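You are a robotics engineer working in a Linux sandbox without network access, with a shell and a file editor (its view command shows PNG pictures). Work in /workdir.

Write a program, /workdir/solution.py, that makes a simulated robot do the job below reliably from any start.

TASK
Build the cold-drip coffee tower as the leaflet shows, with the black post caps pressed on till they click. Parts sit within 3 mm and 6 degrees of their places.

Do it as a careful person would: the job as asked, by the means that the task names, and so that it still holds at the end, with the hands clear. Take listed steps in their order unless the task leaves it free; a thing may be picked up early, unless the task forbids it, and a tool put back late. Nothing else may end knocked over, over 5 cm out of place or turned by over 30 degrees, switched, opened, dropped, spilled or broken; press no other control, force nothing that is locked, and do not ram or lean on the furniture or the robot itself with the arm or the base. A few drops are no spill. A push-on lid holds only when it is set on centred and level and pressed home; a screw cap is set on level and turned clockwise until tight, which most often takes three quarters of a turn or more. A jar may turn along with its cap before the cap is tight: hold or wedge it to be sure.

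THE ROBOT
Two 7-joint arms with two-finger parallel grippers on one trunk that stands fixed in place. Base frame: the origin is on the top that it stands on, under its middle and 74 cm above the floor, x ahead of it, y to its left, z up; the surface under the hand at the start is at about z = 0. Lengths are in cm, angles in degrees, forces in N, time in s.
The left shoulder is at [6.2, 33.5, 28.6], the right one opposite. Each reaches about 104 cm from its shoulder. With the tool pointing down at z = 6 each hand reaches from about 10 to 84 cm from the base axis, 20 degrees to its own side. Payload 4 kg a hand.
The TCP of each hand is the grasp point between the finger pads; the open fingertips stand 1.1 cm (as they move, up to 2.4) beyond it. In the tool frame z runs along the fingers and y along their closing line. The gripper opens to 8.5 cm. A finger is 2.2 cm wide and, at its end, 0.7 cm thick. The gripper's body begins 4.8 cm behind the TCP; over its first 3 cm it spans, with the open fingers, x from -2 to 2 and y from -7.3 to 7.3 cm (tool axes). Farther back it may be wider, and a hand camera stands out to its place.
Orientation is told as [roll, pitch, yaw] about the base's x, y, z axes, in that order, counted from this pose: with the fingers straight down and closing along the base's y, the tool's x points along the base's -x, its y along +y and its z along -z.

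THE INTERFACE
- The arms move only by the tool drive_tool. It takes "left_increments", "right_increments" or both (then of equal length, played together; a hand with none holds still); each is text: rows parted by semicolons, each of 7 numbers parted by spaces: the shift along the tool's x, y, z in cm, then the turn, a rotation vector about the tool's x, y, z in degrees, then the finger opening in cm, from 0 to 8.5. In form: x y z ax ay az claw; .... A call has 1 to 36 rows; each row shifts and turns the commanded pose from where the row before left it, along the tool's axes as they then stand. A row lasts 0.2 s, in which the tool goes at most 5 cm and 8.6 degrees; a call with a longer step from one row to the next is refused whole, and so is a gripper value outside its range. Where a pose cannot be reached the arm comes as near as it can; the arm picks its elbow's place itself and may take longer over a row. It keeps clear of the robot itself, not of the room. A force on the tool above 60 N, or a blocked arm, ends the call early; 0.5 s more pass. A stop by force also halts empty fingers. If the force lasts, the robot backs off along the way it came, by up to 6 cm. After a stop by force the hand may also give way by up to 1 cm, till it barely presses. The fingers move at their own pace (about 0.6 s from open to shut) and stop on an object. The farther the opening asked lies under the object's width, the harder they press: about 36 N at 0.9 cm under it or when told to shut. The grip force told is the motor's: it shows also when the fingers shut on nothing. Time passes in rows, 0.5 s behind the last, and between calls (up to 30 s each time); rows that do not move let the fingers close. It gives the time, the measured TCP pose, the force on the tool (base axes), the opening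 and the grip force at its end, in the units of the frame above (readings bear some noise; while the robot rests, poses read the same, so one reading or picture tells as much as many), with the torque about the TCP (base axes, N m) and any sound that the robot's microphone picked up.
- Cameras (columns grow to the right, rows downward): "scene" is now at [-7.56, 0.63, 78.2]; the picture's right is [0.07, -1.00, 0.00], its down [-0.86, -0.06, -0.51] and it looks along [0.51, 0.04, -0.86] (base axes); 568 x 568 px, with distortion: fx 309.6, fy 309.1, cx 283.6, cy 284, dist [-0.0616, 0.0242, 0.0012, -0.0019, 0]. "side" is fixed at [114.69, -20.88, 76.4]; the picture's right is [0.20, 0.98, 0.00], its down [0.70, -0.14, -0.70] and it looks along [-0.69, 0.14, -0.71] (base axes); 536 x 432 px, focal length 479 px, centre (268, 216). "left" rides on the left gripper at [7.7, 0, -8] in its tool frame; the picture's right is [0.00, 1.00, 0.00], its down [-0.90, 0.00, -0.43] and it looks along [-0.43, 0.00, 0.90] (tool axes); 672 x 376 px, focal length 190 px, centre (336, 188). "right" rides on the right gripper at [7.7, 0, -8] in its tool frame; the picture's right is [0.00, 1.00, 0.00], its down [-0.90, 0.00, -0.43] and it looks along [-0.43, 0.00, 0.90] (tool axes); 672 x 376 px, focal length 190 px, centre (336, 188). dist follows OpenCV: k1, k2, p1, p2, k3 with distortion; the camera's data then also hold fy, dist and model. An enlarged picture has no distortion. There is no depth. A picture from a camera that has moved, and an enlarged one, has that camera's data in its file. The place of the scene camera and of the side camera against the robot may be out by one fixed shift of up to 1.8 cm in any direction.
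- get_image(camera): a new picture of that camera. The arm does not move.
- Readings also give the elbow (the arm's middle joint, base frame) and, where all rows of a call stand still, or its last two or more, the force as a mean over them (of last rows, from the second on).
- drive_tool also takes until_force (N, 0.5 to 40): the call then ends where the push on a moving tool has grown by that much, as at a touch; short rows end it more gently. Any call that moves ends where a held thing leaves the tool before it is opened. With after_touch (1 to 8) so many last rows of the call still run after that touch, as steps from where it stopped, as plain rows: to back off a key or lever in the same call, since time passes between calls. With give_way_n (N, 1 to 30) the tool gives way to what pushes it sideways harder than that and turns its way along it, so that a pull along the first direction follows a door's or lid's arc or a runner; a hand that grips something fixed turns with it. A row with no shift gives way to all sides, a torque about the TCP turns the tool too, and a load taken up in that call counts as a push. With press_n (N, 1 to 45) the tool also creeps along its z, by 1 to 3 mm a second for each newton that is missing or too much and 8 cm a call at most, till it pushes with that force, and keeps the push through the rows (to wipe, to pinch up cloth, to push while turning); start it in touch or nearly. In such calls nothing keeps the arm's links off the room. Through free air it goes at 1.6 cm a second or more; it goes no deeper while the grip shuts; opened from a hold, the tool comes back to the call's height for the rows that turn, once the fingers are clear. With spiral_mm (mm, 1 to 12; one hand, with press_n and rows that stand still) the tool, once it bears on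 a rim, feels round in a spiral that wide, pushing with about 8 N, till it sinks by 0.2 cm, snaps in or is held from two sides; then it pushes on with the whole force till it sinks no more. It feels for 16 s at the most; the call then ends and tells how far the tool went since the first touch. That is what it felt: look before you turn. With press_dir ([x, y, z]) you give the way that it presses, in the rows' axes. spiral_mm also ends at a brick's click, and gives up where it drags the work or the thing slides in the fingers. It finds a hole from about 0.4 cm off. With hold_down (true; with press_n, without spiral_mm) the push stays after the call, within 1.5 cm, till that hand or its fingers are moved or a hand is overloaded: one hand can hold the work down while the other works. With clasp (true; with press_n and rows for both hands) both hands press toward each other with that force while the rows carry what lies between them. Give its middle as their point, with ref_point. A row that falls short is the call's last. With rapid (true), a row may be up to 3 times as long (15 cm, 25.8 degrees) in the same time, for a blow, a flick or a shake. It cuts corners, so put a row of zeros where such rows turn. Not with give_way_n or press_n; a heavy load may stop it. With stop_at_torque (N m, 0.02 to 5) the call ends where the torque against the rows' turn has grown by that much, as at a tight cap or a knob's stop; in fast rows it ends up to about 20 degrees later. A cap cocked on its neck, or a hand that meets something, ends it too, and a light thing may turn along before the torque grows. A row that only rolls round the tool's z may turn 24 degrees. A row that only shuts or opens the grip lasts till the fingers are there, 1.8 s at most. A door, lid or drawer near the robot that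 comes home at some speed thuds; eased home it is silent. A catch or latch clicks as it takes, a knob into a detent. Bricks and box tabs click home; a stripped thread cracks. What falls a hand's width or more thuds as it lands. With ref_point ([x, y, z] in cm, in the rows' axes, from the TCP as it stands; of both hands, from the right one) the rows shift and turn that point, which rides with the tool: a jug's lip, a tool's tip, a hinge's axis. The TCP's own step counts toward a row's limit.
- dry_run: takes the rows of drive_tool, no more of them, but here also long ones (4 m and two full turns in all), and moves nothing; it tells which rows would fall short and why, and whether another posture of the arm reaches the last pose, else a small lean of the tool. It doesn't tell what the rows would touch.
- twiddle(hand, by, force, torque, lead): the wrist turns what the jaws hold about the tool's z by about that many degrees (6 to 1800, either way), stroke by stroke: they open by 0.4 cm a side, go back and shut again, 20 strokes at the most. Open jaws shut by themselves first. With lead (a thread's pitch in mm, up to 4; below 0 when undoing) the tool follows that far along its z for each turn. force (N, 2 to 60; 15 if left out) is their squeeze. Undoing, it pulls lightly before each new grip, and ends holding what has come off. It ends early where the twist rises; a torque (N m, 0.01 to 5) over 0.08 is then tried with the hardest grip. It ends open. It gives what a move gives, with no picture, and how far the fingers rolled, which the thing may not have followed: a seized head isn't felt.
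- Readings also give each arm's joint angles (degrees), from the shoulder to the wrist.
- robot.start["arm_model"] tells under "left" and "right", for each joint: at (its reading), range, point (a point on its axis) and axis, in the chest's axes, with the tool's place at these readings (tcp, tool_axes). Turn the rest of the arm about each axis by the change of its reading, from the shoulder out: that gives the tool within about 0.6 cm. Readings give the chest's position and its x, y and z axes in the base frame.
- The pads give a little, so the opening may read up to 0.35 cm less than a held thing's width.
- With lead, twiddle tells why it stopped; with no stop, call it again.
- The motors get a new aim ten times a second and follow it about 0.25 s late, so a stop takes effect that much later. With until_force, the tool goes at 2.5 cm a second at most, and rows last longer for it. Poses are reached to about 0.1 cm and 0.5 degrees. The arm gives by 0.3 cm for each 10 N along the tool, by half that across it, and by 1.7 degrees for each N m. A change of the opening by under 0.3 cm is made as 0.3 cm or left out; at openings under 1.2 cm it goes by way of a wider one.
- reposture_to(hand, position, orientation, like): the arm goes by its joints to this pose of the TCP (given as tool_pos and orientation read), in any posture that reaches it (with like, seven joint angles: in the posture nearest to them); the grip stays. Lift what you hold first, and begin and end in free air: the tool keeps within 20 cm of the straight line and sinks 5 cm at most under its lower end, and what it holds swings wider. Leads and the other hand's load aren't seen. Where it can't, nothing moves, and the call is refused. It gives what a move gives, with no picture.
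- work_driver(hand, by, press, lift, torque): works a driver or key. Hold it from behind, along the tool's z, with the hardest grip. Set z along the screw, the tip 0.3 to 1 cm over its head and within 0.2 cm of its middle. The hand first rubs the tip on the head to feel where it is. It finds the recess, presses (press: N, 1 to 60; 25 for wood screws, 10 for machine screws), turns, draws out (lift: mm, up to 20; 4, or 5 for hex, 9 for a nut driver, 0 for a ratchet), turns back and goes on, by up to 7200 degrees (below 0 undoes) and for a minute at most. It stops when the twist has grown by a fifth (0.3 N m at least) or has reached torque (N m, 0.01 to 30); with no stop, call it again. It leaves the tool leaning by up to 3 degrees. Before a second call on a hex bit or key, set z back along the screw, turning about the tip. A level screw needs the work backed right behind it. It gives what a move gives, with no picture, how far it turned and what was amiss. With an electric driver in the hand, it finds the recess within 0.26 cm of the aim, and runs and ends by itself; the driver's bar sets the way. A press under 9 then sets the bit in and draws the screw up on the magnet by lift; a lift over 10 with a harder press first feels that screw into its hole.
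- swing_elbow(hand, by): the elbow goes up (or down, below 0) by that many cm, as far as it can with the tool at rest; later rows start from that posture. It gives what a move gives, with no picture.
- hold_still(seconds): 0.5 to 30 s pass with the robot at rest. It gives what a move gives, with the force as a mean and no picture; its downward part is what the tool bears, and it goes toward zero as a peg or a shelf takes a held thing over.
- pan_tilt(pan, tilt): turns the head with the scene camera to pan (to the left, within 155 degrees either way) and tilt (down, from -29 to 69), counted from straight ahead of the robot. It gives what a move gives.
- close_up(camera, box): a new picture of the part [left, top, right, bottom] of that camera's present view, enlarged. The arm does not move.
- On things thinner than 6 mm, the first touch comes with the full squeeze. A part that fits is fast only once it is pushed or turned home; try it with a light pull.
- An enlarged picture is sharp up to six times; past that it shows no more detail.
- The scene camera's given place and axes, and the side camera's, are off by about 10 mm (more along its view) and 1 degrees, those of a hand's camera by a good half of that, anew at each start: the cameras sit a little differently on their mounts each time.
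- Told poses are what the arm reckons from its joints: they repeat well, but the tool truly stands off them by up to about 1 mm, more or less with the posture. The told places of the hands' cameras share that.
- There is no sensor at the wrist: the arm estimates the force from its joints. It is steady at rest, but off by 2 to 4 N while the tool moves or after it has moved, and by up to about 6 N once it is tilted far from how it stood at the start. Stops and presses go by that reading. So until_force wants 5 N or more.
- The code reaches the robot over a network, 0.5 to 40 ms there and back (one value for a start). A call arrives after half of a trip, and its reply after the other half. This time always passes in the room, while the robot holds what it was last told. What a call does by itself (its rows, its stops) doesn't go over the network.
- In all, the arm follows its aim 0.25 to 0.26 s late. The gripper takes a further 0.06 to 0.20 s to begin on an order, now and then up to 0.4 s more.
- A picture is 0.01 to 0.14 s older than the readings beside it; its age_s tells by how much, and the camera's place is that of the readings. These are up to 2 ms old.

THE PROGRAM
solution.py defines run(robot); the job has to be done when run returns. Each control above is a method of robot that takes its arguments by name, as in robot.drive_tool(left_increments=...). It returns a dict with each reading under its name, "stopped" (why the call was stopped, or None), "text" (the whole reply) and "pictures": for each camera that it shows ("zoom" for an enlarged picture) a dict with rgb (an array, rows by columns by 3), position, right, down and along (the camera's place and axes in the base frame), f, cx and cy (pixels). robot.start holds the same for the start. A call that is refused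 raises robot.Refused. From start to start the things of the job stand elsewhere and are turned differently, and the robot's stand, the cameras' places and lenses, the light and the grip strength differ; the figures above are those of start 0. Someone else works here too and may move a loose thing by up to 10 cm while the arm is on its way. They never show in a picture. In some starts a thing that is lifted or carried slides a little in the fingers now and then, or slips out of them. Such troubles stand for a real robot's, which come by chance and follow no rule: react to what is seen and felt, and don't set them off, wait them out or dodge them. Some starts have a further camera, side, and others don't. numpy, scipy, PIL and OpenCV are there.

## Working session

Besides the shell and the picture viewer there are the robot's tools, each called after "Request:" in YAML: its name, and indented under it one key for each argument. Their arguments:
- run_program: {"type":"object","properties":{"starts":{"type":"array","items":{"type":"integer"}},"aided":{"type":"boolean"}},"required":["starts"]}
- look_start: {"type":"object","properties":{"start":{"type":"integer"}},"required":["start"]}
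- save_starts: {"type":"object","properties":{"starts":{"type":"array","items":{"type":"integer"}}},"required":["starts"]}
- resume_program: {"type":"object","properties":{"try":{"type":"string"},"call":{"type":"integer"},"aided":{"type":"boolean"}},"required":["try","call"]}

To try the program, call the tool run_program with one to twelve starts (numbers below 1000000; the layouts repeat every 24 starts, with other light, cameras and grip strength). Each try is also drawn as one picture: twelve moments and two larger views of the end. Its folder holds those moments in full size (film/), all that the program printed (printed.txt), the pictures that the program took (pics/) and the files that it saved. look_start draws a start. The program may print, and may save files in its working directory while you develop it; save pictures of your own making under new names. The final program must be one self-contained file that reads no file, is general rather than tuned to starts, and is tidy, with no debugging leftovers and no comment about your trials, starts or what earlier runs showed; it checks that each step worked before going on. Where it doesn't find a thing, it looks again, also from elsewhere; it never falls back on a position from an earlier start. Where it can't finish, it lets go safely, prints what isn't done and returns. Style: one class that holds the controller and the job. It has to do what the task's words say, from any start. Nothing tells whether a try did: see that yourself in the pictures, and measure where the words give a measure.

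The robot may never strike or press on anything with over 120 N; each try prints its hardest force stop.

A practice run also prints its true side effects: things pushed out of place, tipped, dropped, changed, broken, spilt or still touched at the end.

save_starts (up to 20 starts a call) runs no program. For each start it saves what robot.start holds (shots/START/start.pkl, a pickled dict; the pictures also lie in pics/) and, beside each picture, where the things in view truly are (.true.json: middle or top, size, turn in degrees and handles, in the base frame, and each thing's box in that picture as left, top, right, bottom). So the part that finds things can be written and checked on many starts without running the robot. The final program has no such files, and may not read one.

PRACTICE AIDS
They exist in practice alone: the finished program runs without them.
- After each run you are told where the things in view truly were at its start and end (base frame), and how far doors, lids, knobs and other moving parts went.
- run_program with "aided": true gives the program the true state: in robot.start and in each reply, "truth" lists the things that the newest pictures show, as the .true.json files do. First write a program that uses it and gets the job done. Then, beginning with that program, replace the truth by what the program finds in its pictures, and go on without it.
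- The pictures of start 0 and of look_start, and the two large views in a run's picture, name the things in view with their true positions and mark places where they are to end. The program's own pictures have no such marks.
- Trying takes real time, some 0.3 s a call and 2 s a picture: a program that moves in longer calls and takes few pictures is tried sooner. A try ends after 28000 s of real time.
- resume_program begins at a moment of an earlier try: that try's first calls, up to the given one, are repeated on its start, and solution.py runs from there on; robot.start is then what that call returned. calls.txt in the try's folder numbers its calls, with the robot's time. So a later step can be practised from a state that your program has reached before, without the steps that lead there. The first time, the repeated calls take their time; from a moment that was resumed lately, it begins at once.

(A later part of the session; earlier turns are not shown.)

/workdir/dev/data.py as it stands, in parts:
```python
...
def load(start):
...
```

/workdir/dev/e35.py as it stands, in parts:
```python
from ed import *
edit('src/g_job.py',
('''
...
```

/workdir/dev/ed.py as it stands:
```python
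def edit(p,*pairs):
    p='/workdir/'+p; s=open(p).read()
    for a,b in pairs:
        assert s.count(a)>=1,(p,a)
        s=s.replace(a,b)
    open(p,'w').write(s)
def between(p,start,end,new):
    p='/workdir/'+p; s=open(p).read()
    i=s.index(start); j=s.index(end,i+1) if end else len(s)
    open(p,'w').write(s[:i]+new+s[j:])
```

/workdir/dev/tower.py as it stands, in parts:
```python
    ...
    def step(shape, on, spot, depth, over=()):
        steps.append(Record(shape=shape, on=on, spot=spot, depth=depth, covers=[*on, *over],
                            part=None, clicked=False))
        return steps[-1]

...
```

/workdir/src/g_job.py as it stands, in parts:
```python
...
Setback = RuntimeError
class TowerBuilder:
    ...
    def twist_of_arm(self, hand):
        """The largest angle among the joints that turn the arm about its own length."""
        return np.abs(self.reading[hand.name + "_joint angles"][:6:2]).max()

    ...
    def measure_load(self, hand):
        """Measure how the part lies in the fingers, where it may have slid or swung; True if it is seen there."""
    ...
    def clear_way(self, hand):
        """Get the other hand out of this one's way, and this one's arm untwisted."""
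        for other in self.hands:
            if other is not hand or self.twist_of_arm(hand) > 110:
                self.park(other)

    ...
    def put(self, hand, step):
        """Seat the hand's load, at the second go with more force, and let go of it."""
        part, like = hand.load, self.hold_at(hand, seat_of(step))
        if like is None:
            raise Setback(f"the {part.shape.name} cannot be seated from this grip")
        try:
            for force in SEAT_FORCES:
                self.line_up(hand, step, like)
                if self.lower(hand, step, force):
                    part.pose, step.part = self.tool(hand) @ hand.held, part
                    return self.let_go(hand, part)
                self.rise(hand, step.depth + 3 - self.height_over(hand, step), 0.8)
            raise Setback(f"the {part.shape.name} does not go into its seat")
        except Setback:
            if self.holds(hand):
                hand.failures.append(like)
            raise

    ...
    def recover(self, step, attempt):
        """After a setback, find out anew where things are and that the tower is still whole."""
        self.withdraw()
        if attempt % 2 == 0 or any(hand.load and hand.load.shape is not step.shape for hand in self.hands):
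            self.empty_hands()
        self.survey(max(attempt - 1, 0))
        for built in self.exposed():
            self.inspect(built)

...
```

Request:
run_program:
  starts: [110,111,112,113,114,115,116]
  aided: true

```text
start 110: the program ran to its end; ended at 783 s after 611 calls; force stops 0; side effects: none; picture: runs/033_start110/film.png
truly, at the start (base frame, cm): coffee tower base middle [42.3, -1.1, 1.3], turned 101.0 degrees; walnut post middle [45.0, -45.9, 7.8], turned 95.0 degrees; brass post middle [38.3, -43.7, 6.6], turned 95.0 degrees; walnut post middle [44.6, -40.4, 7.8], turned 95.0 degrees; brass post middle [37.9, -38.2, 6.6], turned 95.0 degrees; walnut post middle [44.2, -34.9, 7.8], turned 95.0 degrees; brass post middle [37.5, -32.7, 6.6], turned 95.0 degrees; walnut shelf middle [56.9, -39.8, 2.5], turned 95.0 degrees; maple shelf middle [53.5, -29.7, 2.5], turned 155.0 degrees; coffee carafe middle [38.6, 15.1, 5.2], turned 7.0 degrees; brewing cup middle [47.4, 27.8, 5.0], turned 86.0 degrees; steel filter middle [58.5, 20.0, 4.8], turned 5.0 degrees; brass dripper middle [58.8, 26.4, 3.5], turned 86.0 degrees; water funnel middle [59.0, 35.8, 5.6], turned -75.0 degrees; funnel lid middle [60.7, 11.1, 2.2], turned 81.0 degrees; post cap middle [44.2, -28.9, 2.3], turned 5.0 degrees
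truly, at the end (base frame, cm): coffee tower base middle [42.3, -1.1, 1.3], turned 101.0 degrees; walnut post middle [35.8, -2.3, 7.5], turned -157.0 degrees; brass post middle [46.6, -6.1, 18.7], turned 149.0 degrees; walnut post middle [46.6, -6.1, 7.5], turned 160.0 degrees; brass post middle [44.5, 5.2, 18.7], turned -160.0 degrees; walnut post middle [44.4, 5.2, 7.5], turned 137.0 degrees; brass post middle [35.8, -2.3, 18.7], turned 138.0 degrees; walnut shelf middle [40.6, -1.4, 12.2], turned 101.0 degrees; maple shelf middle [43.4, -2.3, 23.2], turned -139.0 degrees; coffee carafe middle [42.2, -1.0, 6.2], turned -6.0 degrees; brewing cup middle [42.3, -1.0, 14.9], turned 55.0 degrees; steel filter middle [42.2, -1.1, 16.7], turned -31.0 degrees; brass dripper middle [42.3, -1.1, 23.3], turned 115.0 degrees; water funnel middle [42.3, -1.1, 28.4], turned -120.0 degrees; funnel lid middle [42.3, -1.0, 33.6], turned 80.0 degrees; post cap middle [35.8, -2.3, 24.8], turned -9.0 degrees
The tower is built.
built 17 real 1225 s

start 111: the program ran to its end; ended at 915 s after 694 calls; force stops 0; side effects: none; picture: runs/033_start111/film.png
truly, at the start (base frame, cm): coffee tower base middle [42.8, -6.2, 1.3], turned 86.0 degrees; walnut post middle [45.4, -46.2, 7.8], turned 92.0 degrees; brass post middle [38.8, -43.8, 6.6], turned 92.0 degrees; walnut post middle [45.2, -40.7, 7.8], turned 92.0 degrees; brass post middle [38.6, -38.3, 6.6], turned 92.0 degrees; walnut post middle [45.0, -35.3, 7.8], turned 92.0 degrees; brass post middle [38.5, -32.8, 6.6], turned 92.0 degrees; walnut shelf middle [57.6, -40.7, 2.5], turned 92.0 degrees; maple shelf middle [54.6, -30.5, 2.5], turned 152.0 degrees; coffee carafe middle [39.2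, 15.4, 5.2], turned 99.0 degrees; brewing cup middle [46.1, 25.8, 5.0], turned 96.0 degrees; steel filter middle [56.3, 15.3, 4.8], turned 23.0 degrees; brass dripper middle [56.0, 22.4, 3.2], turned 5.0 degrees; water funnel middle [43.5, 46.2, 2.9], turned 5.0 degrees; funnel lid middle [57.2, 38.6, 2.8], turned 176.0 degrees; post cap middle [45.3, -29.2, 2.3], turned 2.0 degrees
truly, at the end (base frame, cm): coffee tower base middle [42.8, -6.2, 1.3], turned 86.0 degrees; walnut post middle [36.2, -5.7, 7.5], turned -164.0 degrees; brass post middle [46.5, -0.7, 18.7], turned -164.0 degrees; walnut post middle [45.6, -12.1, 7.5], turned -144.0 degrees; brass post middle [36.2, -5.7, 18.7], turned -154.0 degrees; walnut post middle [46.4, -0.7, 7.5], turned 142.0 degrees; brass post middle [45.7, -12.2, 18.7], turned 134.0 degrees; walnut shelf middle [41.1, -6.1, 12.2], turned 86.0 degrees; maple shelf middle [43.7, -4.8, 23.2], turned -34.0 degrees; coffee carafe middle [42.7, -6.1, 6.2], turned 76.0 degrees; brewing cup middle [42.7, -6.2, 14.9], turned 59.0 degrees; steel filter middle [42.8, -6.2, 16.7], turned -2.0 degrees; brass dripper middle [42.7, -6.2, 23.3], turned -75.0 degrees; water funnel middle [42.8, -6.3, 28.4], turned 86.0 degrees; funnel lid middle [42.8, -6.2, 33.6], turned 122.0 degrees; post cap middle [45.7, -12.2, 24.8], turned 38.0 degrees
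Setback at the maple shelf: stopped in row 12 (right hand): the held thing left the tool; the commanded pose is now the measured one
The tower is built.
built 17 real 1766 s

start 112: the program ran to its end; ended at 785 s after 602 calls; force stops 0; side effects: none; picture: runs/033_start112/film.png
truly, at the start (base frame, cm): coffee tower base middle [45.3, -5.1, 1.3], turned 92.0 degrees; walnut post middle [44.5, -46.0, 7.8], turned 90.0 degrees; brass post middle [38.0, -43.3, 6.6], turned 90.0 degrees; walnut post middle [44.5, -40.5, 7.8], turned 90.0 degrees; brass post middle [38.0, -37.8, 6.6], turned 90.0 degrees; walnut post middle [44.5, -35.0, 7.8], turned 90.0 degrees; brass post middle [38.0, -32.3, 6.6], turned 90.0 degrees; walnut shelf middle [56.8, -40.9, 2.5], turned 90.0 degrees; maple shelf middle [54.2, -30.5, 2.5], turned 150.0 degrees; coffee carafe middle [41.9, 9.7, 4.6], turned 170.0 degrees; brewing cup middle [47.0, 25.5, 5.0], turned 90.0 degrees; steel filter middle [52.8, 12.4, 4.8], turned -153.0 degrees; brass dripper middle [38.6, 20.6, 3.2], turned 49.0 degrees; water funnel middle [45.5, 42.5, 4.4], turned -57.0 degrees; funnel lid middle [63.7, 39.2, 2.4], turned 171.0 degrees; post cap middle [45.0, -29.0, 2.3], turned 0.0 degrees
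truly, at the end (base frame, cm): coffee tower base middle [45.4, -5.1, 1.3], turned 92.0 degrees; walnut post middle [38.8, -5.3, 7.5], turned -160.0 degrees; brass post middle [48.5, 0.7, 18.7], turned -158.0 degrees; walnut post middle [48.9, -10.7, 7.5], turned -180.0 degrees; brass post middle [38.8, -5.3, 18.7], turned -158.0 degrees; walnut post middle [48.5, 0.7, 7.5], turned 134.0 degrees; brass post middle [48.9, -10.7, 18.7], turned 124.0 degrees; walnut shelf middle [43.7, -5.1, 12.2], turned 92.0 degrees; maple shelf middle [46.3, -6.5, 23.2], turned -148.0 degrees; coffee carafe middle [45.3, -5.1, 6.2], turned 169.0 degrees; brewing cup middle [45.4, -5.1, 14.9], turned 61.0 degrees; steel filter middle [45.4, -5.1, 16.7], turned -178.0 degrees; brass dripper middle [45.4, -5.1, 23.3], turned -25.0 degrees; water funnel middle [45.4, -5.2, 28.4], turned -118.0 degrees; funnel lid middle [45.5, -5.1, 33.6], turned 71.0 degrees; post cap middle [48.5, 0.7, 24.8], turned 11.0 degrees
The tower is built.
built 17 real 1280 s

start 113: the program ran to its end; ended at 771 s after 595 calls; force stops 0; side effects: none; picture: runs/033_start113/film.png
truly, at the start (base frame, cm): coffee tower base middle [42.2, -2.7, 1.3], turned 96.0 degrees; walnut post middle [44.5, -46.0, 7.8], turned 90.0 degrees; brass post middle [38.0, -43.3, 6.6], turned 90.0 degrees; walnut post middle [44.5, -40.5, 7.8], turned 90.0 degrees; brass post middle [38.0, -37.8, 6.6], turned 90.0 degrees; walnut post middle [44.5, -35.0, 7.8], turned 90.0 degrees; brass post middle [38.0, -32.3, 6.6], turned 90.0 degrees; walnut shelf middle [56.8, -40.9, 2.5], turned 90.0 degrees; maple shelf middle [54.2, -30.5, 2.5], turned 150.0 degrees; coffee carafe middle [43.4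, 14.0, 5.2], turned -155.0 degrees; brewing cup middle [47.0, 25.5, 5.0], turned 90.0 degrees; steel filter middle [53.8, 16.0, 4.8], turned 74.0 degrees; brass dripper middle [58.5, 25.0, 3.5], turned 90.0 degrees; water funnel middle [54.5, 42.8, 4.4], turned 86.0 degrees; funnel lid middle [37.5, 36.3, 2.8], turned -4.0 degrees; post cap middle [45.0, -29.0, 2.3], turned 0.0 degrees
truly, at the end (base frame, cm): coffee tower base middle [42.2, -2.7, 1.3], turned 96.0 degrees; walnut post middle [35.7, -3.4, 7.5], turned -161.0 degrees; brass post middle [44.9, 3.4, 18.7], turned -175.0 degrees; walnut post middle [46.1, -8.0, 7.5], turned -166.0 degrees; brass post middle [35.7, -3.4, 18.7], turned -166.0 degrees; walnut post middle [44.9, 3.3, 7.5], turned 134.0 degrees; brass post middle [46.2, -8.0, 18.7], turned 124.0 degrees; walnut shelf middle [40.6, -3.0, 12.2], turned 97.0 degrees; maple shelf middle [43.2, -4.0, 23.2], turned -144.0 degrees; coffee carafe middle [42.2, -2.7, 6.2], turned -171.0 degrees; brewing cup middle [42.3, -2.7, 14.9], turned 56.0 degrees; steel filter middle [42.2, -2.7, 16.7], turned 47.0 degrees; brass dripper middle [42.2, -2.7, 23.3], turned 29.0 degrees; water funnel middle [42.2, -2.7, 28.4], turned 32.0 degrees; funnel lid middle [42.2, -2.7, 33.6], turned -48.0 degrees; post cap middle [44.9, 3.4, 24.8], turned -29.0 degrees
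The tower is built.
built 17 real 1186 s

start 114: the program ran to its end; ended at 793 s after 603 calls; force stops 0; side effects: none; picture: runs/033_start114/film.png
truly, at the start (base frame, cm): coffee tower base middle [43.1, -1.4, 1.3], turned 80.0 degrees; walnut post middle [45.6, -46.0, 7.8], turned 97.0 degrees; brass post middle [38.8, -44.2, 6.6], turned 97.0 degrees; walnut post middle [44.9, -40.6, 7.8], turned 97.0 degrees; brass post middle [38.1, -38.7, 6.6], turned 97.0 degrees; walnut post middle [44.1, -35.1, 7.8], turned 97.0 degrees; brass post middle [37.3, -33.3, 6.6], turned 97.0 degrees; walnut shelf middle [57.1, -39.4, 2.5], turned 97.0 degrees; maple shelf middle [53.2, -29.4, 2.5], turned 157.0 degrees; coffee carafe middle [37.0, 18.1, 5.2], turned -44.0 degrees; brewing cup middle [46.9, 28.0, 5.0], turned 96.0 degrees; steel filter middle [59.2, 8.7, 3.6], turned -13.0 degrees; brass dripper middle [56.1, 24.9, 3.2], turned 173.0 degrees; water funnel middle [43.2, 38.1, 5.6], turned 106.0 degrees; funnel lid middle [66.9, 23.9, 2.3], turned -9.0 degrees; post cap middle [43.9, -29.1, 2.3], turned 7.0 degrees
truly, at the end (base frame, cm): coffee tower base middle [43.1, -1.4, 1.3], turned 80.0 degrees; walnut post middle [36.6, -0.2, 7.5], turned -156.0 degrees; brass post middle [45.4, -7.5, 18.7], turned -174.0 degrees; walnut post middle [45.4, -7.6, 7.5], turned -144.0 degrees; brass post middle [47.3, 3.7, 18.7], turned -164.0 degrees; walnut post middle [47.3, 3.7, 7.5], turned 140.0 degrees; brass post middle [36.7, -0.2, 18.7], turned 141.0 degrees; walnut shelf middle [43.7, -2.9, 12.2], turned -160.0 degrees; maple shelf middle [43.7, -2.9, 23.2], turned -160.0 degrees; coffee carafe middle [43.0, -1.4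, 6.2], turned -65.0 degrees; brewing cup middle [43.1, -1.4, 14.9], turned 76.0 degrees; steel filter middle [43.1, -1.5, 16.7], turned 0.0 degrees; brass dripper middle [43.2, -1.4, 23.3], turned 167.0 degrees; water funnel middle [43.2, -1.4, 28.4], turned 46.0 degrees; funnel lid middle [43.2, -1.4, 33.6], turned -60.0 degrees; post cap middle [47.3, 3.7, 24.8], turned 89.0 degrees
The tower is built.
built 17 real 1353 s

start 115: the program ran to its end; ended at 1056 s after 854 calls; force stops 0; side effects: none; picture: runs/033_start115/film.png
truly, at the start (base frame, cm): coffee tower base middle [45.4, -2.0, 1.3], turned 101.0 degrees; walnut post middle [44.8, -45.9, 7.8], turned 94.0 degrees; brass post middle [38.1, -43.7, 6.6], turned 94.0 degrees; walnut post middle [44.4, -40.5, 7.8], turned 94.0 degrees; brass post middle [37.8, -38.2, 6.6], turned 94.0 degrees; walnut post middle [44.1, -35.0, 7.8], turned 94.0 degrees; brass post middle [37.4, -32.7, 6.6], turned 94.0 degrees; walnut shelf middle [56.8, -40.1, 2.5], turned 94.0 degrees; maple shelf middle [53.5, -29.9, 2.5], turned 154.0 degrees; coffee carafe middle [46.2, 15.1, 5.2], turned -130.0 degrees; brewing cup middle [48.7, 25.6, 5.0], turned 90.0 degrees; steel filter middle [55.5, 13.9, 4.8], turned 58.0 degrees; brass dripper middle [57.8, 28.6, 3.2], turned -166.0 degrees; water funnel middle [68.6, 36.2, 4.4], turned -107.0 degrees; funnel lid middle [53.0, 38.9, 2.5], turned 7.0 degrees; post cap middle [44.2, -28.9, 2.3], turned 4.0 degrees
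truly, at the end (base frame, cm): coffee tower base middle [45.4, -2.0, 1.3], turned 101.0 degrees; walnut post middle [38.9, -3.3, 7.5], turned -165.0 degrees; brass post middle [49.8, -7.0, 18.7], turned 137.0 degrees; walnut post middle [49.8, -6.9, 7.5], turned 148.0 degrees; brass post middle [47.6, 4.3, 18.7], turned -161.0 degrees; walnut post middle [47.5, 4.3, 7.5], turned 143.0 degrees; brass post middle [38.9, -3.2, 18.7], turned 134.0 degrees; walnut shelf middle [43.8, -2.3, 12.2], turned 101.0 degrees; maple shelf middle [46.5, -3.2, 23.2], turned -139.0 degrees; coffee carafe middle [45.4, -1.9, 6.2], turned -145.0 degrees; brewing cup middle [45.4, -2.1, 14.9], turned 54.0 degrees; steel filter middle [45.5, -2.0, 16.7], turned 28.0 degrees; brass dripper middle [45.5, -2.0, 23.3], turned 172.0 degrees; water funnel middle [45.5, -2.0, 28.4], turned -148.0 degrees; funnel lid middle [45.5, -2.0, 33.6], turned -54.0 degrees; post cap middle [49.8, -7.0, 24.8], turned -1.0 degrees
Setback at the steel filter: the steel filter has been moved
Setback at the post cap: the post cap is not to be seen between the pads
Setback at the post cap: the right hand falls short
Setback at the post cap: the post cap did not stay where it was put
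The tower is built.
built 17 real 1784 s

start 116: the program ran to its end; ended at 783 s after 607 calls; force stops 0; side effects: none; picture: runs/033_start116/film.png
truly, at the start (base frame, cm): coffee tower base middle [46.3, -4.7, 1.3], turned 86.0 degrees; walnut post middle [44.5, -46.0, 7.8], turned 90.0 degrees; brass post middle [38.0, -43.3, 6.6], turned 90.0 degrees; walnut post middle [44.5, -40.5, 7.8], turned 90.0 degrees; brass post middle [38.0, -37.8, 6.6], turned 90.0 degrees; walnut post middle [44.5, -35.0, 7.8], turned 90.0 degrees; brass post middle [38.0, -32.3, 6.6], turned 90.0 degrees; walnut shelf middle [56.8, -40.9, 2.5], turned 90.0 degrees; maple shelf middle [54.2, -30.5, 2.5], turned 150.0 degrees; coffee carafe middle [37.1, 13.8, 4.6], turned 11.0 degrees; brewing cup middle [47.8, 28.2, 5.0], turned 81.0 degrees; steel filter middle [54.8, 26.7, 4.8], turned 145.0 degrees; brass dripper middle [46.0, 15.9, 3.2], turned -144.0 degrees; water funnel middle [45.9, 39.1, 5.6], turned -9.0 degrees; funnel lid middle [64.2, 34.3, 2.8], turned -108.0 degrees; post cap middle [45.0, -29.0, 2.3], turned 0.0 degrees
truly, at the end (base frame, cm): coffee tower base middle [46.3, -4.7, 1.3], turned 86.0 degrees; walnut post middle [39.7, -4.3, 7.5], turned -156.0 degrees; brass post middle [49.3, -10.6, 18.7], turned 146.0 degrees; walnut post middle [49.3, -10.6, 7.5], turned -152.0 degrees; brass post middle [49.9, 0.8, 18.7], turned -175.0 degrees; walnut post middle [50.0, 0.8, 7.5], turned 122.0 degrees; brass post middle [39.8, -4.3, 18.7], turned 140.0 degrees; walnut shelf middle [44.6, -4.6, 12.2], turned 86.0 degrees; maple shelf middle [47.1, -6.2, 23.2], turned -154.0 degrees; coffee carafe middle [46.3, -4.7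, 6.2], turned 22.0 degrees; brewing cup middle [46.3, -4.8, 14.9], turned 69.0 degrees; steel filter middle [46.4, -4.7, 16.7], turned 104.0 degrees; brass dripper middle [46.3, -4.8, 23.3], turned -157.0 degrees; water funnel middle [46.3, -4.8, 28.4], turned -61.0 degrees; funnel lid middle [46.3, -4.8, 33.6], turned -176.0 degrees; post cap middle [49.9, 0.8, 24.8], turned 64.0 degrees
The tower is built.
built 17 real 1441 s
```

```bash
cd /workdir && grep -n -B8 -A42 "not to be seen between" runs/033_start115/log.txt | grep -v "TRUE\|confirm" | cut -c1-190 | head -70; grep "DROP\|   S \|shift to\|SETBACK\|met at\|set down\|drag" runs/033_start11[0-46]/log.txt | cut -c10-190
```

```text
231-   post cap [ 44.28 -28.91   2.33] tilt 0.5 cost 1.7 grip 0.0 pitch 0 lean 1
234-   grip 1.76 42.1 [-1.7, -1.0, 1.8] [ 0.   -0.07  0.01]
235-   held 0.05 w 1.44 foot [0.01 0.   0.03] turn [-0.  0.  0.]
236-   bearer maple shelf [45.44 -1.9  23.22] tilt 0.6 0.75 moved [ 0.02 -0.01 -0.03]
237-   held 0.06 w 1.48 foot [-0.01  0.   -0.05] turn [-0. -0.  0.]
238-   held 0.07 w 1.48 foot [-0.01 -0.   -0.01] turn [-0. -0. -0.]
239:SETBACK the post cap is not to be seen between the pads 642.4
240-@call 512 troubled True real 1090
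241-base [45.49 -1.95  0.07] 0.27 old 0.28
242-   relocate 0.74 tint 0.91 [ 0.06 -0.13  0.05]
243-   check maple shelf [ 0.04 -0.15 -0.03] tilt 0.3
245-@call 576 troubled False real 1171
246-short [41.5 -5.7 30.4] [ 4.5  6.3 13.8] t: 690.2
247-left_tool_pos: [39.72, 4.08, 32.49]
248-left_orientation: [1.7, 2.1, 141.3]
249-left_contact_force: [-24.2, 36.1, -1.7]
250-left_moment: [-3.32, -2.39, 1.0]
251-left_width: 8.52
252-left_grasp_force: 0.0
253-left_joint angles: [43.1, 16.9, 5.3, 83.1, -3.3, 78.0, 1.4]
254-left_elbow: [15.28, 25.0, 68.81]
255-right_tool_pos: [44.65, -9.75, 30.83]
256-right_orientation: [-5.2, 5.7, -104.4]
257-right_contact_force: [23.0, -37.4, 2.7]
258-right_moment: [4.61, 2.38, -2.58]
259-right_width: 1.48
260-right_grasp_force: 35.8
261-right_joint angles: [-15.6, 42.6, -82.7, 80.7, 35.9, 87.6, 13.2]
262-right_elbow: [32.69, -41.59, 59.99]
263-right hand out of reach, approached as far as the arm can: row 23 (row 23: the arm would meet the other arm; short by 0.9 cm and 2.0 degrees)
264-right joints allow a turn about the tool's z of: [0.0, -180.0]
265-chest position: [-0.01, -0.01, 28.58]
266-chest axes: [[1.0, 0.0, 0.0], [0.0, 1.0, 0.0], [0.0, 0.0, 1.0]]
267-head pan, til
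268-SETBACK the right hand falls short 690.2
269-@call 577 troubled True real 1184
270-short [44. 44. 38.] [2.1 0.1 2.5] t: 694.4
271-left_tool_pos: [47.67, 41.16, 39.78]
272-left_orientation: [-2.1, 0.1, -166.3]
273-left_contact_force: [0.1, 0.4, 1.6]
274-left_moment: [-0.04, 0.08, -0.03]
275-left_width: 8.52
276-left_grasp_force: 0.1
277-left_joint angles: [8.9, 15.7, 26.6, 72.7, -4.8, 93.0, 2.8]
278-left_elbow: [17.6, 31.8, 69.0]
279-right_tool_pos: [42.86, -8.0, 30.74]
280-right_orientation: [0.1, -0.1, -97.1]
281-right_contact_force: [-1.2, -2.7, 0.3]
start110/log.txt:   S  funnel lid [60.7  11.21  2.13] tilt 17.2 score 0.71 merit 0.63 rival 0.27
start111/log.txt:   S  water funnel [43.42 46.05  3.03] tilt 89.9 score 0.60 merit 0.54 rival 0.33
start111/log.txt:SETBACK stopped in row 12 (right hand): the held thing left the tool; the commanded pose is now the measured one 550.6
start111/log.txt:   S  maple shelf [ 64.25 -20.01   1.5 ] tilt 12.4 score 0.71 merit 0.64 rival 0.15
start111/log.txt:   S  water funnel [43.43 46.06  3.02] tilt 89.8 score 0.57 merit 0.52 rival 0.23
start112/log.txt:   S  funnel lid [63.58 39.21  2.41] tilt 23.6 score 0.57 merit 0.51 rival 0.27
start112/log.txt:   S  carafe [41.8   9.72  4.76] tilt 16.5 score 0.56 merit 0.50 rival 0.21
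start114/log.txt:   S  funnel lid [66.78 23.83  2.34] tilt 21.1 score 0.59 merit 0.53 rival 0.25
start116/log.txt:   S  carafe [37.25 13.78  4.68] tilt 15.4 score 0.60 merit 0.54 rival 0.22
```

```bash
cd /workdir/dev && python3 - <<'EOF'
from ed import *
edit('src/g_job.py',
('''        """Get the other hand out of this one's way, and this one's arm untwisted."""
        for other in self.hands:
            if other is not hand or self.twist_of_arm(hand) > 110:
''','''        """Get the other hand out of this one's way, and this one's arm untwisted if it is empty."""
        for other in self.hands:
            if other is not hand or (self.twist_of_arm(hand) > 110 and not hand.load):
'''),
('''            raise Setback(f"the {part.shape.name} cannot be seated from this grip")
        try:
''','''            raise Setback(f"the {part.shape.name} cannot be seated from this grip")
        self.clear_way(hand)
        try:
'''),
('''        if attempt % 2 == 0 or any(hand.load and hand.load.shape is not step.shape for hand in self.hands):
''','''        usable = [hand.load.shape is step.shape and self.measure_load(hand) for hand in self.hands if hand.load]
        if attempt % 2 == 0 or not all(usable):
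'''))
EOF
cd /workdir; grep -l "would meet" runs/0[23]*/log.txt; grep -c "^short" runs/0[23]*/log.txt | grep -v ":0"; grep -A200 "@call 577" runs/033_start115/log.txt | grep "DROP\|   S \|shift to\|SETBACK\|met at\|set down\|drag\|check\|bearer\|^base" | cut -c1-160 | head -20
```

```text
runs/023_start5/log.txt
runs/033_start115/log.txt
runs/023_start5/log.txt:2
runs/024_start16/log.txt:1
runs/024_start6/log.txt:1
runs/026_start7/log.txt:3
runs/027_start100/log.txt:1
runs/033_start115/log.txt:2
   set down post cap [42.94 21.52  1.77] tilt 0.2 [-2.3, -2.6, 2.3]
SETBACK the post cap did not stay where it was put 728.5
base [45.48 -1.93  0.08] 0.23 old 0.25
   S  funnel lid [53.18 38.92  2.53] tilt 29.0 score 0.59 merit 0.53 rival 0.24
   S  post cap [43.3  21.32  2.09] tilt 90.1 score 0.51 merit 0.46 rival 0.24
   check maple shelf [-0.02 -0.01 -0.03] tilt 0.3
   bearer maple shelf [45.36 -1.9  23.25] tilt 0.4 0.76 moved [-0.08 -0.01 -0.02]
   check post cap [0.07 0.03 0.11] tilt 0.6
   bearer maple shelf [45.43 -1.83 23.23] tilt 0.5 0.64 moved [ 0.08  0.07 -0.01]
   check post cap [ 0.02 -0.04  0.04] tilt 0.2
   bearer maple shelf [45.51 -1.91 23.27] tilt 0.6 0.64 moved [ 0.08 -0.07  0.03]
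   check post cap [ 0.04 -0.01  0.05] tilt 0.2
   bearer maple shelf [45.57 -1.93 23.27] tilt 0.3 0.58 moved [ 0.06 -0.02  0.  ]
   check brass dripper [ 0.01 -0.03 -0.04] tilt 0.1
   bearer brass dripper [45.56 -1.98 23.28] tilt 0.1 0.76 moved [-0.01 -0.02  0.02]
   check water funnel [ 0.02 -0.04  0.05] tilt 0.1
   bearer water funnel [45.58 -2.01 28.46] tilt 0.2 0.84 moved [0.02 0.01 0.01]
   check funnel lid [ 0.03 -0.04 -0.08] tilt 0.2
```

```bash
cd /workdir; for f in runs/023_start5 runs/024_start16 runs/024_start6 runs/026_start7 runs/027_start100; do echo "== $f"; grep -A19 "^short" $f/log.txt | grep "^short\|reach\|SETBACK\|force\|angles" | grep -v grasp | cut -c1-210; done
```

```text
== runs/023_start5
short [ 41.3 -16.2  29.2] [  0.4 -74.6   0.1] t: 1646.5
left_contact_force: [-3.3, 3.0, 1.7]
left_joint angles: [78.2, 57.7, -8.3, 52.8, 73.2, 107.5, 62.3]
left hand out of reach, approached as far as the arm can: row 3 (row 3: the arm would meet the other arm; short by 3.0 cm and 0.0 degrees)
right_contact_force: [0.5, 0.4, -1.0]
right_joint angles: [-4.8, 11.0, 14.1, 80.6, -2.3, 88.8, 2.6]
short [44. 44. 38.] [102.  -11.7 133.1] t: 1648.8
left_contact_force: [-2.6, 2.5, 1.4]
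left_joint angles: [78.3, 57.8, -8.2, 52.7, 73.4, 107.4, 61.9]
left hand out of reach, approached as far as the arm can: row 1 (row 1: the arm would meet the other arm; short by 1.3 cm and 4.0 degrees)
right_contact_force: [0.5, 0.4, -1.0]
right_joint angles: [-4.8, 11.0, 14.1, 80.6, -2.3, 88.8, 2.6]
== runs/024_start16
short [51.8 14.   4.4] [ 1.  -6.3 -0.2] t: 654.5
left_contact_force: [-14.1, -6.2, 39.9]
left_joint angles: [-13.6, 79.6, -20.5, 58.8, -33.9, 94.0, 138.4]
right_contact_force: [-0.4, 2.8, -2.2]
right_joint angles: [7.1, 11.8, 30.8, 81.4, -6.5, 88.3, 7.8]
== runs/024_start6
short [ 44. -44.  38.] [  0.2   2.2 -33.2] t: 1703.5
left_contact_force: [-1.4, -1.3, -0.3]
left_joint angles: [14.9, 12.3, 40.5, 81.3, -7.9, 89.2, 8.7]
right_contact_force: [-1.5, -0.9, -2.1]
right_joint angles: [7.0, 37.1, -9.8, 23.5, 7.0, 117.5, 5.7]
right hand out of reach, approached as far as the arm can: row 1 (row 1: joint 6 at its end (1 is at the shoulder); short by 3.5 cm and 5.0 degrees)
== runs/026_start7
short [44. 44. 38.] [-0.1  2.  48.3] t: 1314.0
left_contact_force: [-0.4, -0.3, 0.6]
left_joint angles: [22.2, 38.5, -9.1, 22.2, 7.1, 117.6, 6.4]
left hand out of reach, approached as far as the arm can: row 1 (row 1: joint 6 at its end (1 is at the shoulder); short by 1.8 cm and 3.0 degrees)
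right_contact_force: [-1.8, 3.2, -0.5]
right_joint angles: [9.0, 12.0, 32.9, 81.2, -6.6, 89.1, 7.3]
short [42.  29.5  8.5] [ -53.3    4.  -163.3] t: 1493.2
left_contact_force: [0.1, 0.9, -0.4]
left_joint angles: [-43.0, 118.8, -149.5, 132.9, 86.4, 117.3, 175.3]
left hand out of reach, approached as far as the arm can: row 1 (row 1: joint 6, 7 at its end (1 is at the shoulder); short by 0.1 cm and 7.0 degrees)
right_contact_force: [-2.3, 1.9, -1.3]
right_joint angles: [-9.1, 10.8, 9.0, 81.0, -1.6, 88.1, 1.8]
short [44. 44. 38.] [-32.1 -19.4 -86.9] t: 1495.8
left_contact_force: [-0.4, 0.2, -0.7]
left_joint angles: [-42.1, 108.4, -151.7, 128.1, 79.0, 117.4, 175.6]
left hand out of reach, approached as far as the arm can: row 2 (row 2: joint 6, 7 at its end (1 is at the shoulder); short by 1.4 cm and 5.0 degrees)
right_contact_force: [-2.1, 2.0, -1.9]
right_joint angles: [-9.1, 10.9, 9.0, 81.0, -1.6, 88.1, 1.8]
== runs/027_start100
short [44. 44. 38.] [-0.6  1.7 65.6] t: 776.4
left_contact_force: [-0.7, 0.7, 0.6]
left_joint angles: [28.2, 35.9, -14.0, 25.6, 9.3, 117.4, 14.4]
left hand out of reach, approached as far as the arm can: row 1 (row 1: joint 6 at its end (1 is at the shoulder); short by 3.5 cm and 5.0 degrees)
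right_contact_force: [-2.1, 0.1, 0.4]
right_joint angles: [-0.5, 11.3, 20.3, 80.8, -3.9, 88.8, 4.1]
```

```bash
cd /workdir; echo /workdir/runs/033_start115/state/512.pkl > dev/resume.txt; ls runs/033_start115/state/512.pkl
```

```text
runs/033_start115/state/512.pkl
```

Request:
resume_program:
  try: "033_start115"
  call: 512
  aided: true

```text
start 115: the program ran to its end; ended at 983 s after 285 calls; force stops 0; side effects: none; picture: runs/034_start115/film.png
truly, at the start (base frame, cm): coffee tower base middle [45.4, -2.0, 1.3], turned 101.0 degrees; walnut post middle [44.8, -45.9, 7.8], turned 94.0 degrees; brass post middle [38.1, -43.7, 6.6], turned 94.0 degrees; walnut post middle [44.4, -40.5, 7.8], turned 94.0 degrees; brass post middle [37.8, -38.2, 6.6], turned 94.0 degrees; walnut post middle [44.1, -35.0, 7.8], turned 94.0 degrees; brass post middle [37.4, -32.7, 6.6], turned 94.0 degrees; walnut shelf middle [56.8, -40.1, 2.5], turned 94.0 degrees; maple shelf middle [53.5, -29.9, 2.5], turned 154.0 degrees; coffee carafe middle [46.2, 15.1, 5.2], turned -130.0 degrees; brewing cup middle [48.7, 25.6, 5.0], turned 90.0 degrees; steel filter middle [55.5, 13.9, 4.8], turned 58.0 degrees; brass dripper middle [57.8, 28.6, 3.2], turned -166.0 degrees; water funnel middle [68.6, 36.2, 4.4], turned -107.0 degrees; funnel lid middle [53.0, 38.9, 2.5], turned 7.0 degrees; post cap middle [44.2, -28.9, 2.3], turned 4.0 degrees
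truly, at the end (base frame, cm): coffee tower base middle [45.4, -2.0, 1.3], turned 101.0 degrees; walnut post middle [38.9, -3.3, 7.5], turned -165.0 degrees; brass post middle [49.8, -7.0, 18.7], turned 138.0 degrees; walnut post middle [49.8, -7.0, 7.5], turned 148.0 degrees; brass post middle [47.6, 4.3, 18.7], turned -161.0 degrees; walnut post middle [47.5, 4.3, 7.5], turned 143.0 degrees; brass post middle [39.0, -3.2, 18.7], turned 134.0 degrees; walnut shelf middle [43.8, -2.4, 12.2], turned 101.0 degrees; maple shelf middle [46.6, -3.2, 23.2], turned -139.0 degrees; coffee carafe middle [45.4, -2.0, 6.2], turned -145.0 degrees; brewing cup middle [45.4, -2.1, 14.9], turned 54.0 degrees; steel filter middle [45.5, -2.0, 16.7], turned 28.0 degrees; brass dripper middle [45.4, -2.0, 23.3], turned 166.0 degrees; water funnel middle [45.4, -2.0, 28.4], turned -159.0 degrees; funnel lid middle [45.4, -2.0, 33.6], turned 29.0 degrees; post cap middle [47.6, 4.3, 24.8], turned 60.0 degrees
Setback at the post cap: the post cap is not to be seen between the pads
The tower is built.
built 17 real 516 s
```

```bash
cd /workdir; cat solution.py; ls runs | tail -3; grep "DROP\|   S \|shift to\|SETBACK\|met at\|set down\|drag\|^short" runs/034_start115/log.txt | cut -c1-170; grep -n "usable\|not hand.load)" src/g_job.py
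```

```text
import sys; sys.path.insert(0,'/workdir/dev')
from debug import run
033_start115
033_start116
034_start115
SETBACK the post cap is not to be seen between the pads 650.7
   set down post cap [43.01 21.49  1.78] tilt 0.3 [-2.1, -1.3, 2.6]
   S  post cap [43.18 21.52  2.22] tilt 1.8 score 0.68 merit 0.68 rival 0.24
   S  funnel lid [53.2  38.93  2.56] tilt 28.9 score 0.55 merit 0.50 rival 0.21
554:            if other is not hand or (self.twist_of_arm(hand) > 110 and not hand.load):
719:        hand = min((hand for hand in self.hands if not hand.load),
801:        usable = [hand.load.shape is step.shape and self.measure_load(hand) for hand in self.hands if hand.load]
802:        if attempt % 2 == 0 or not all(usable):
```

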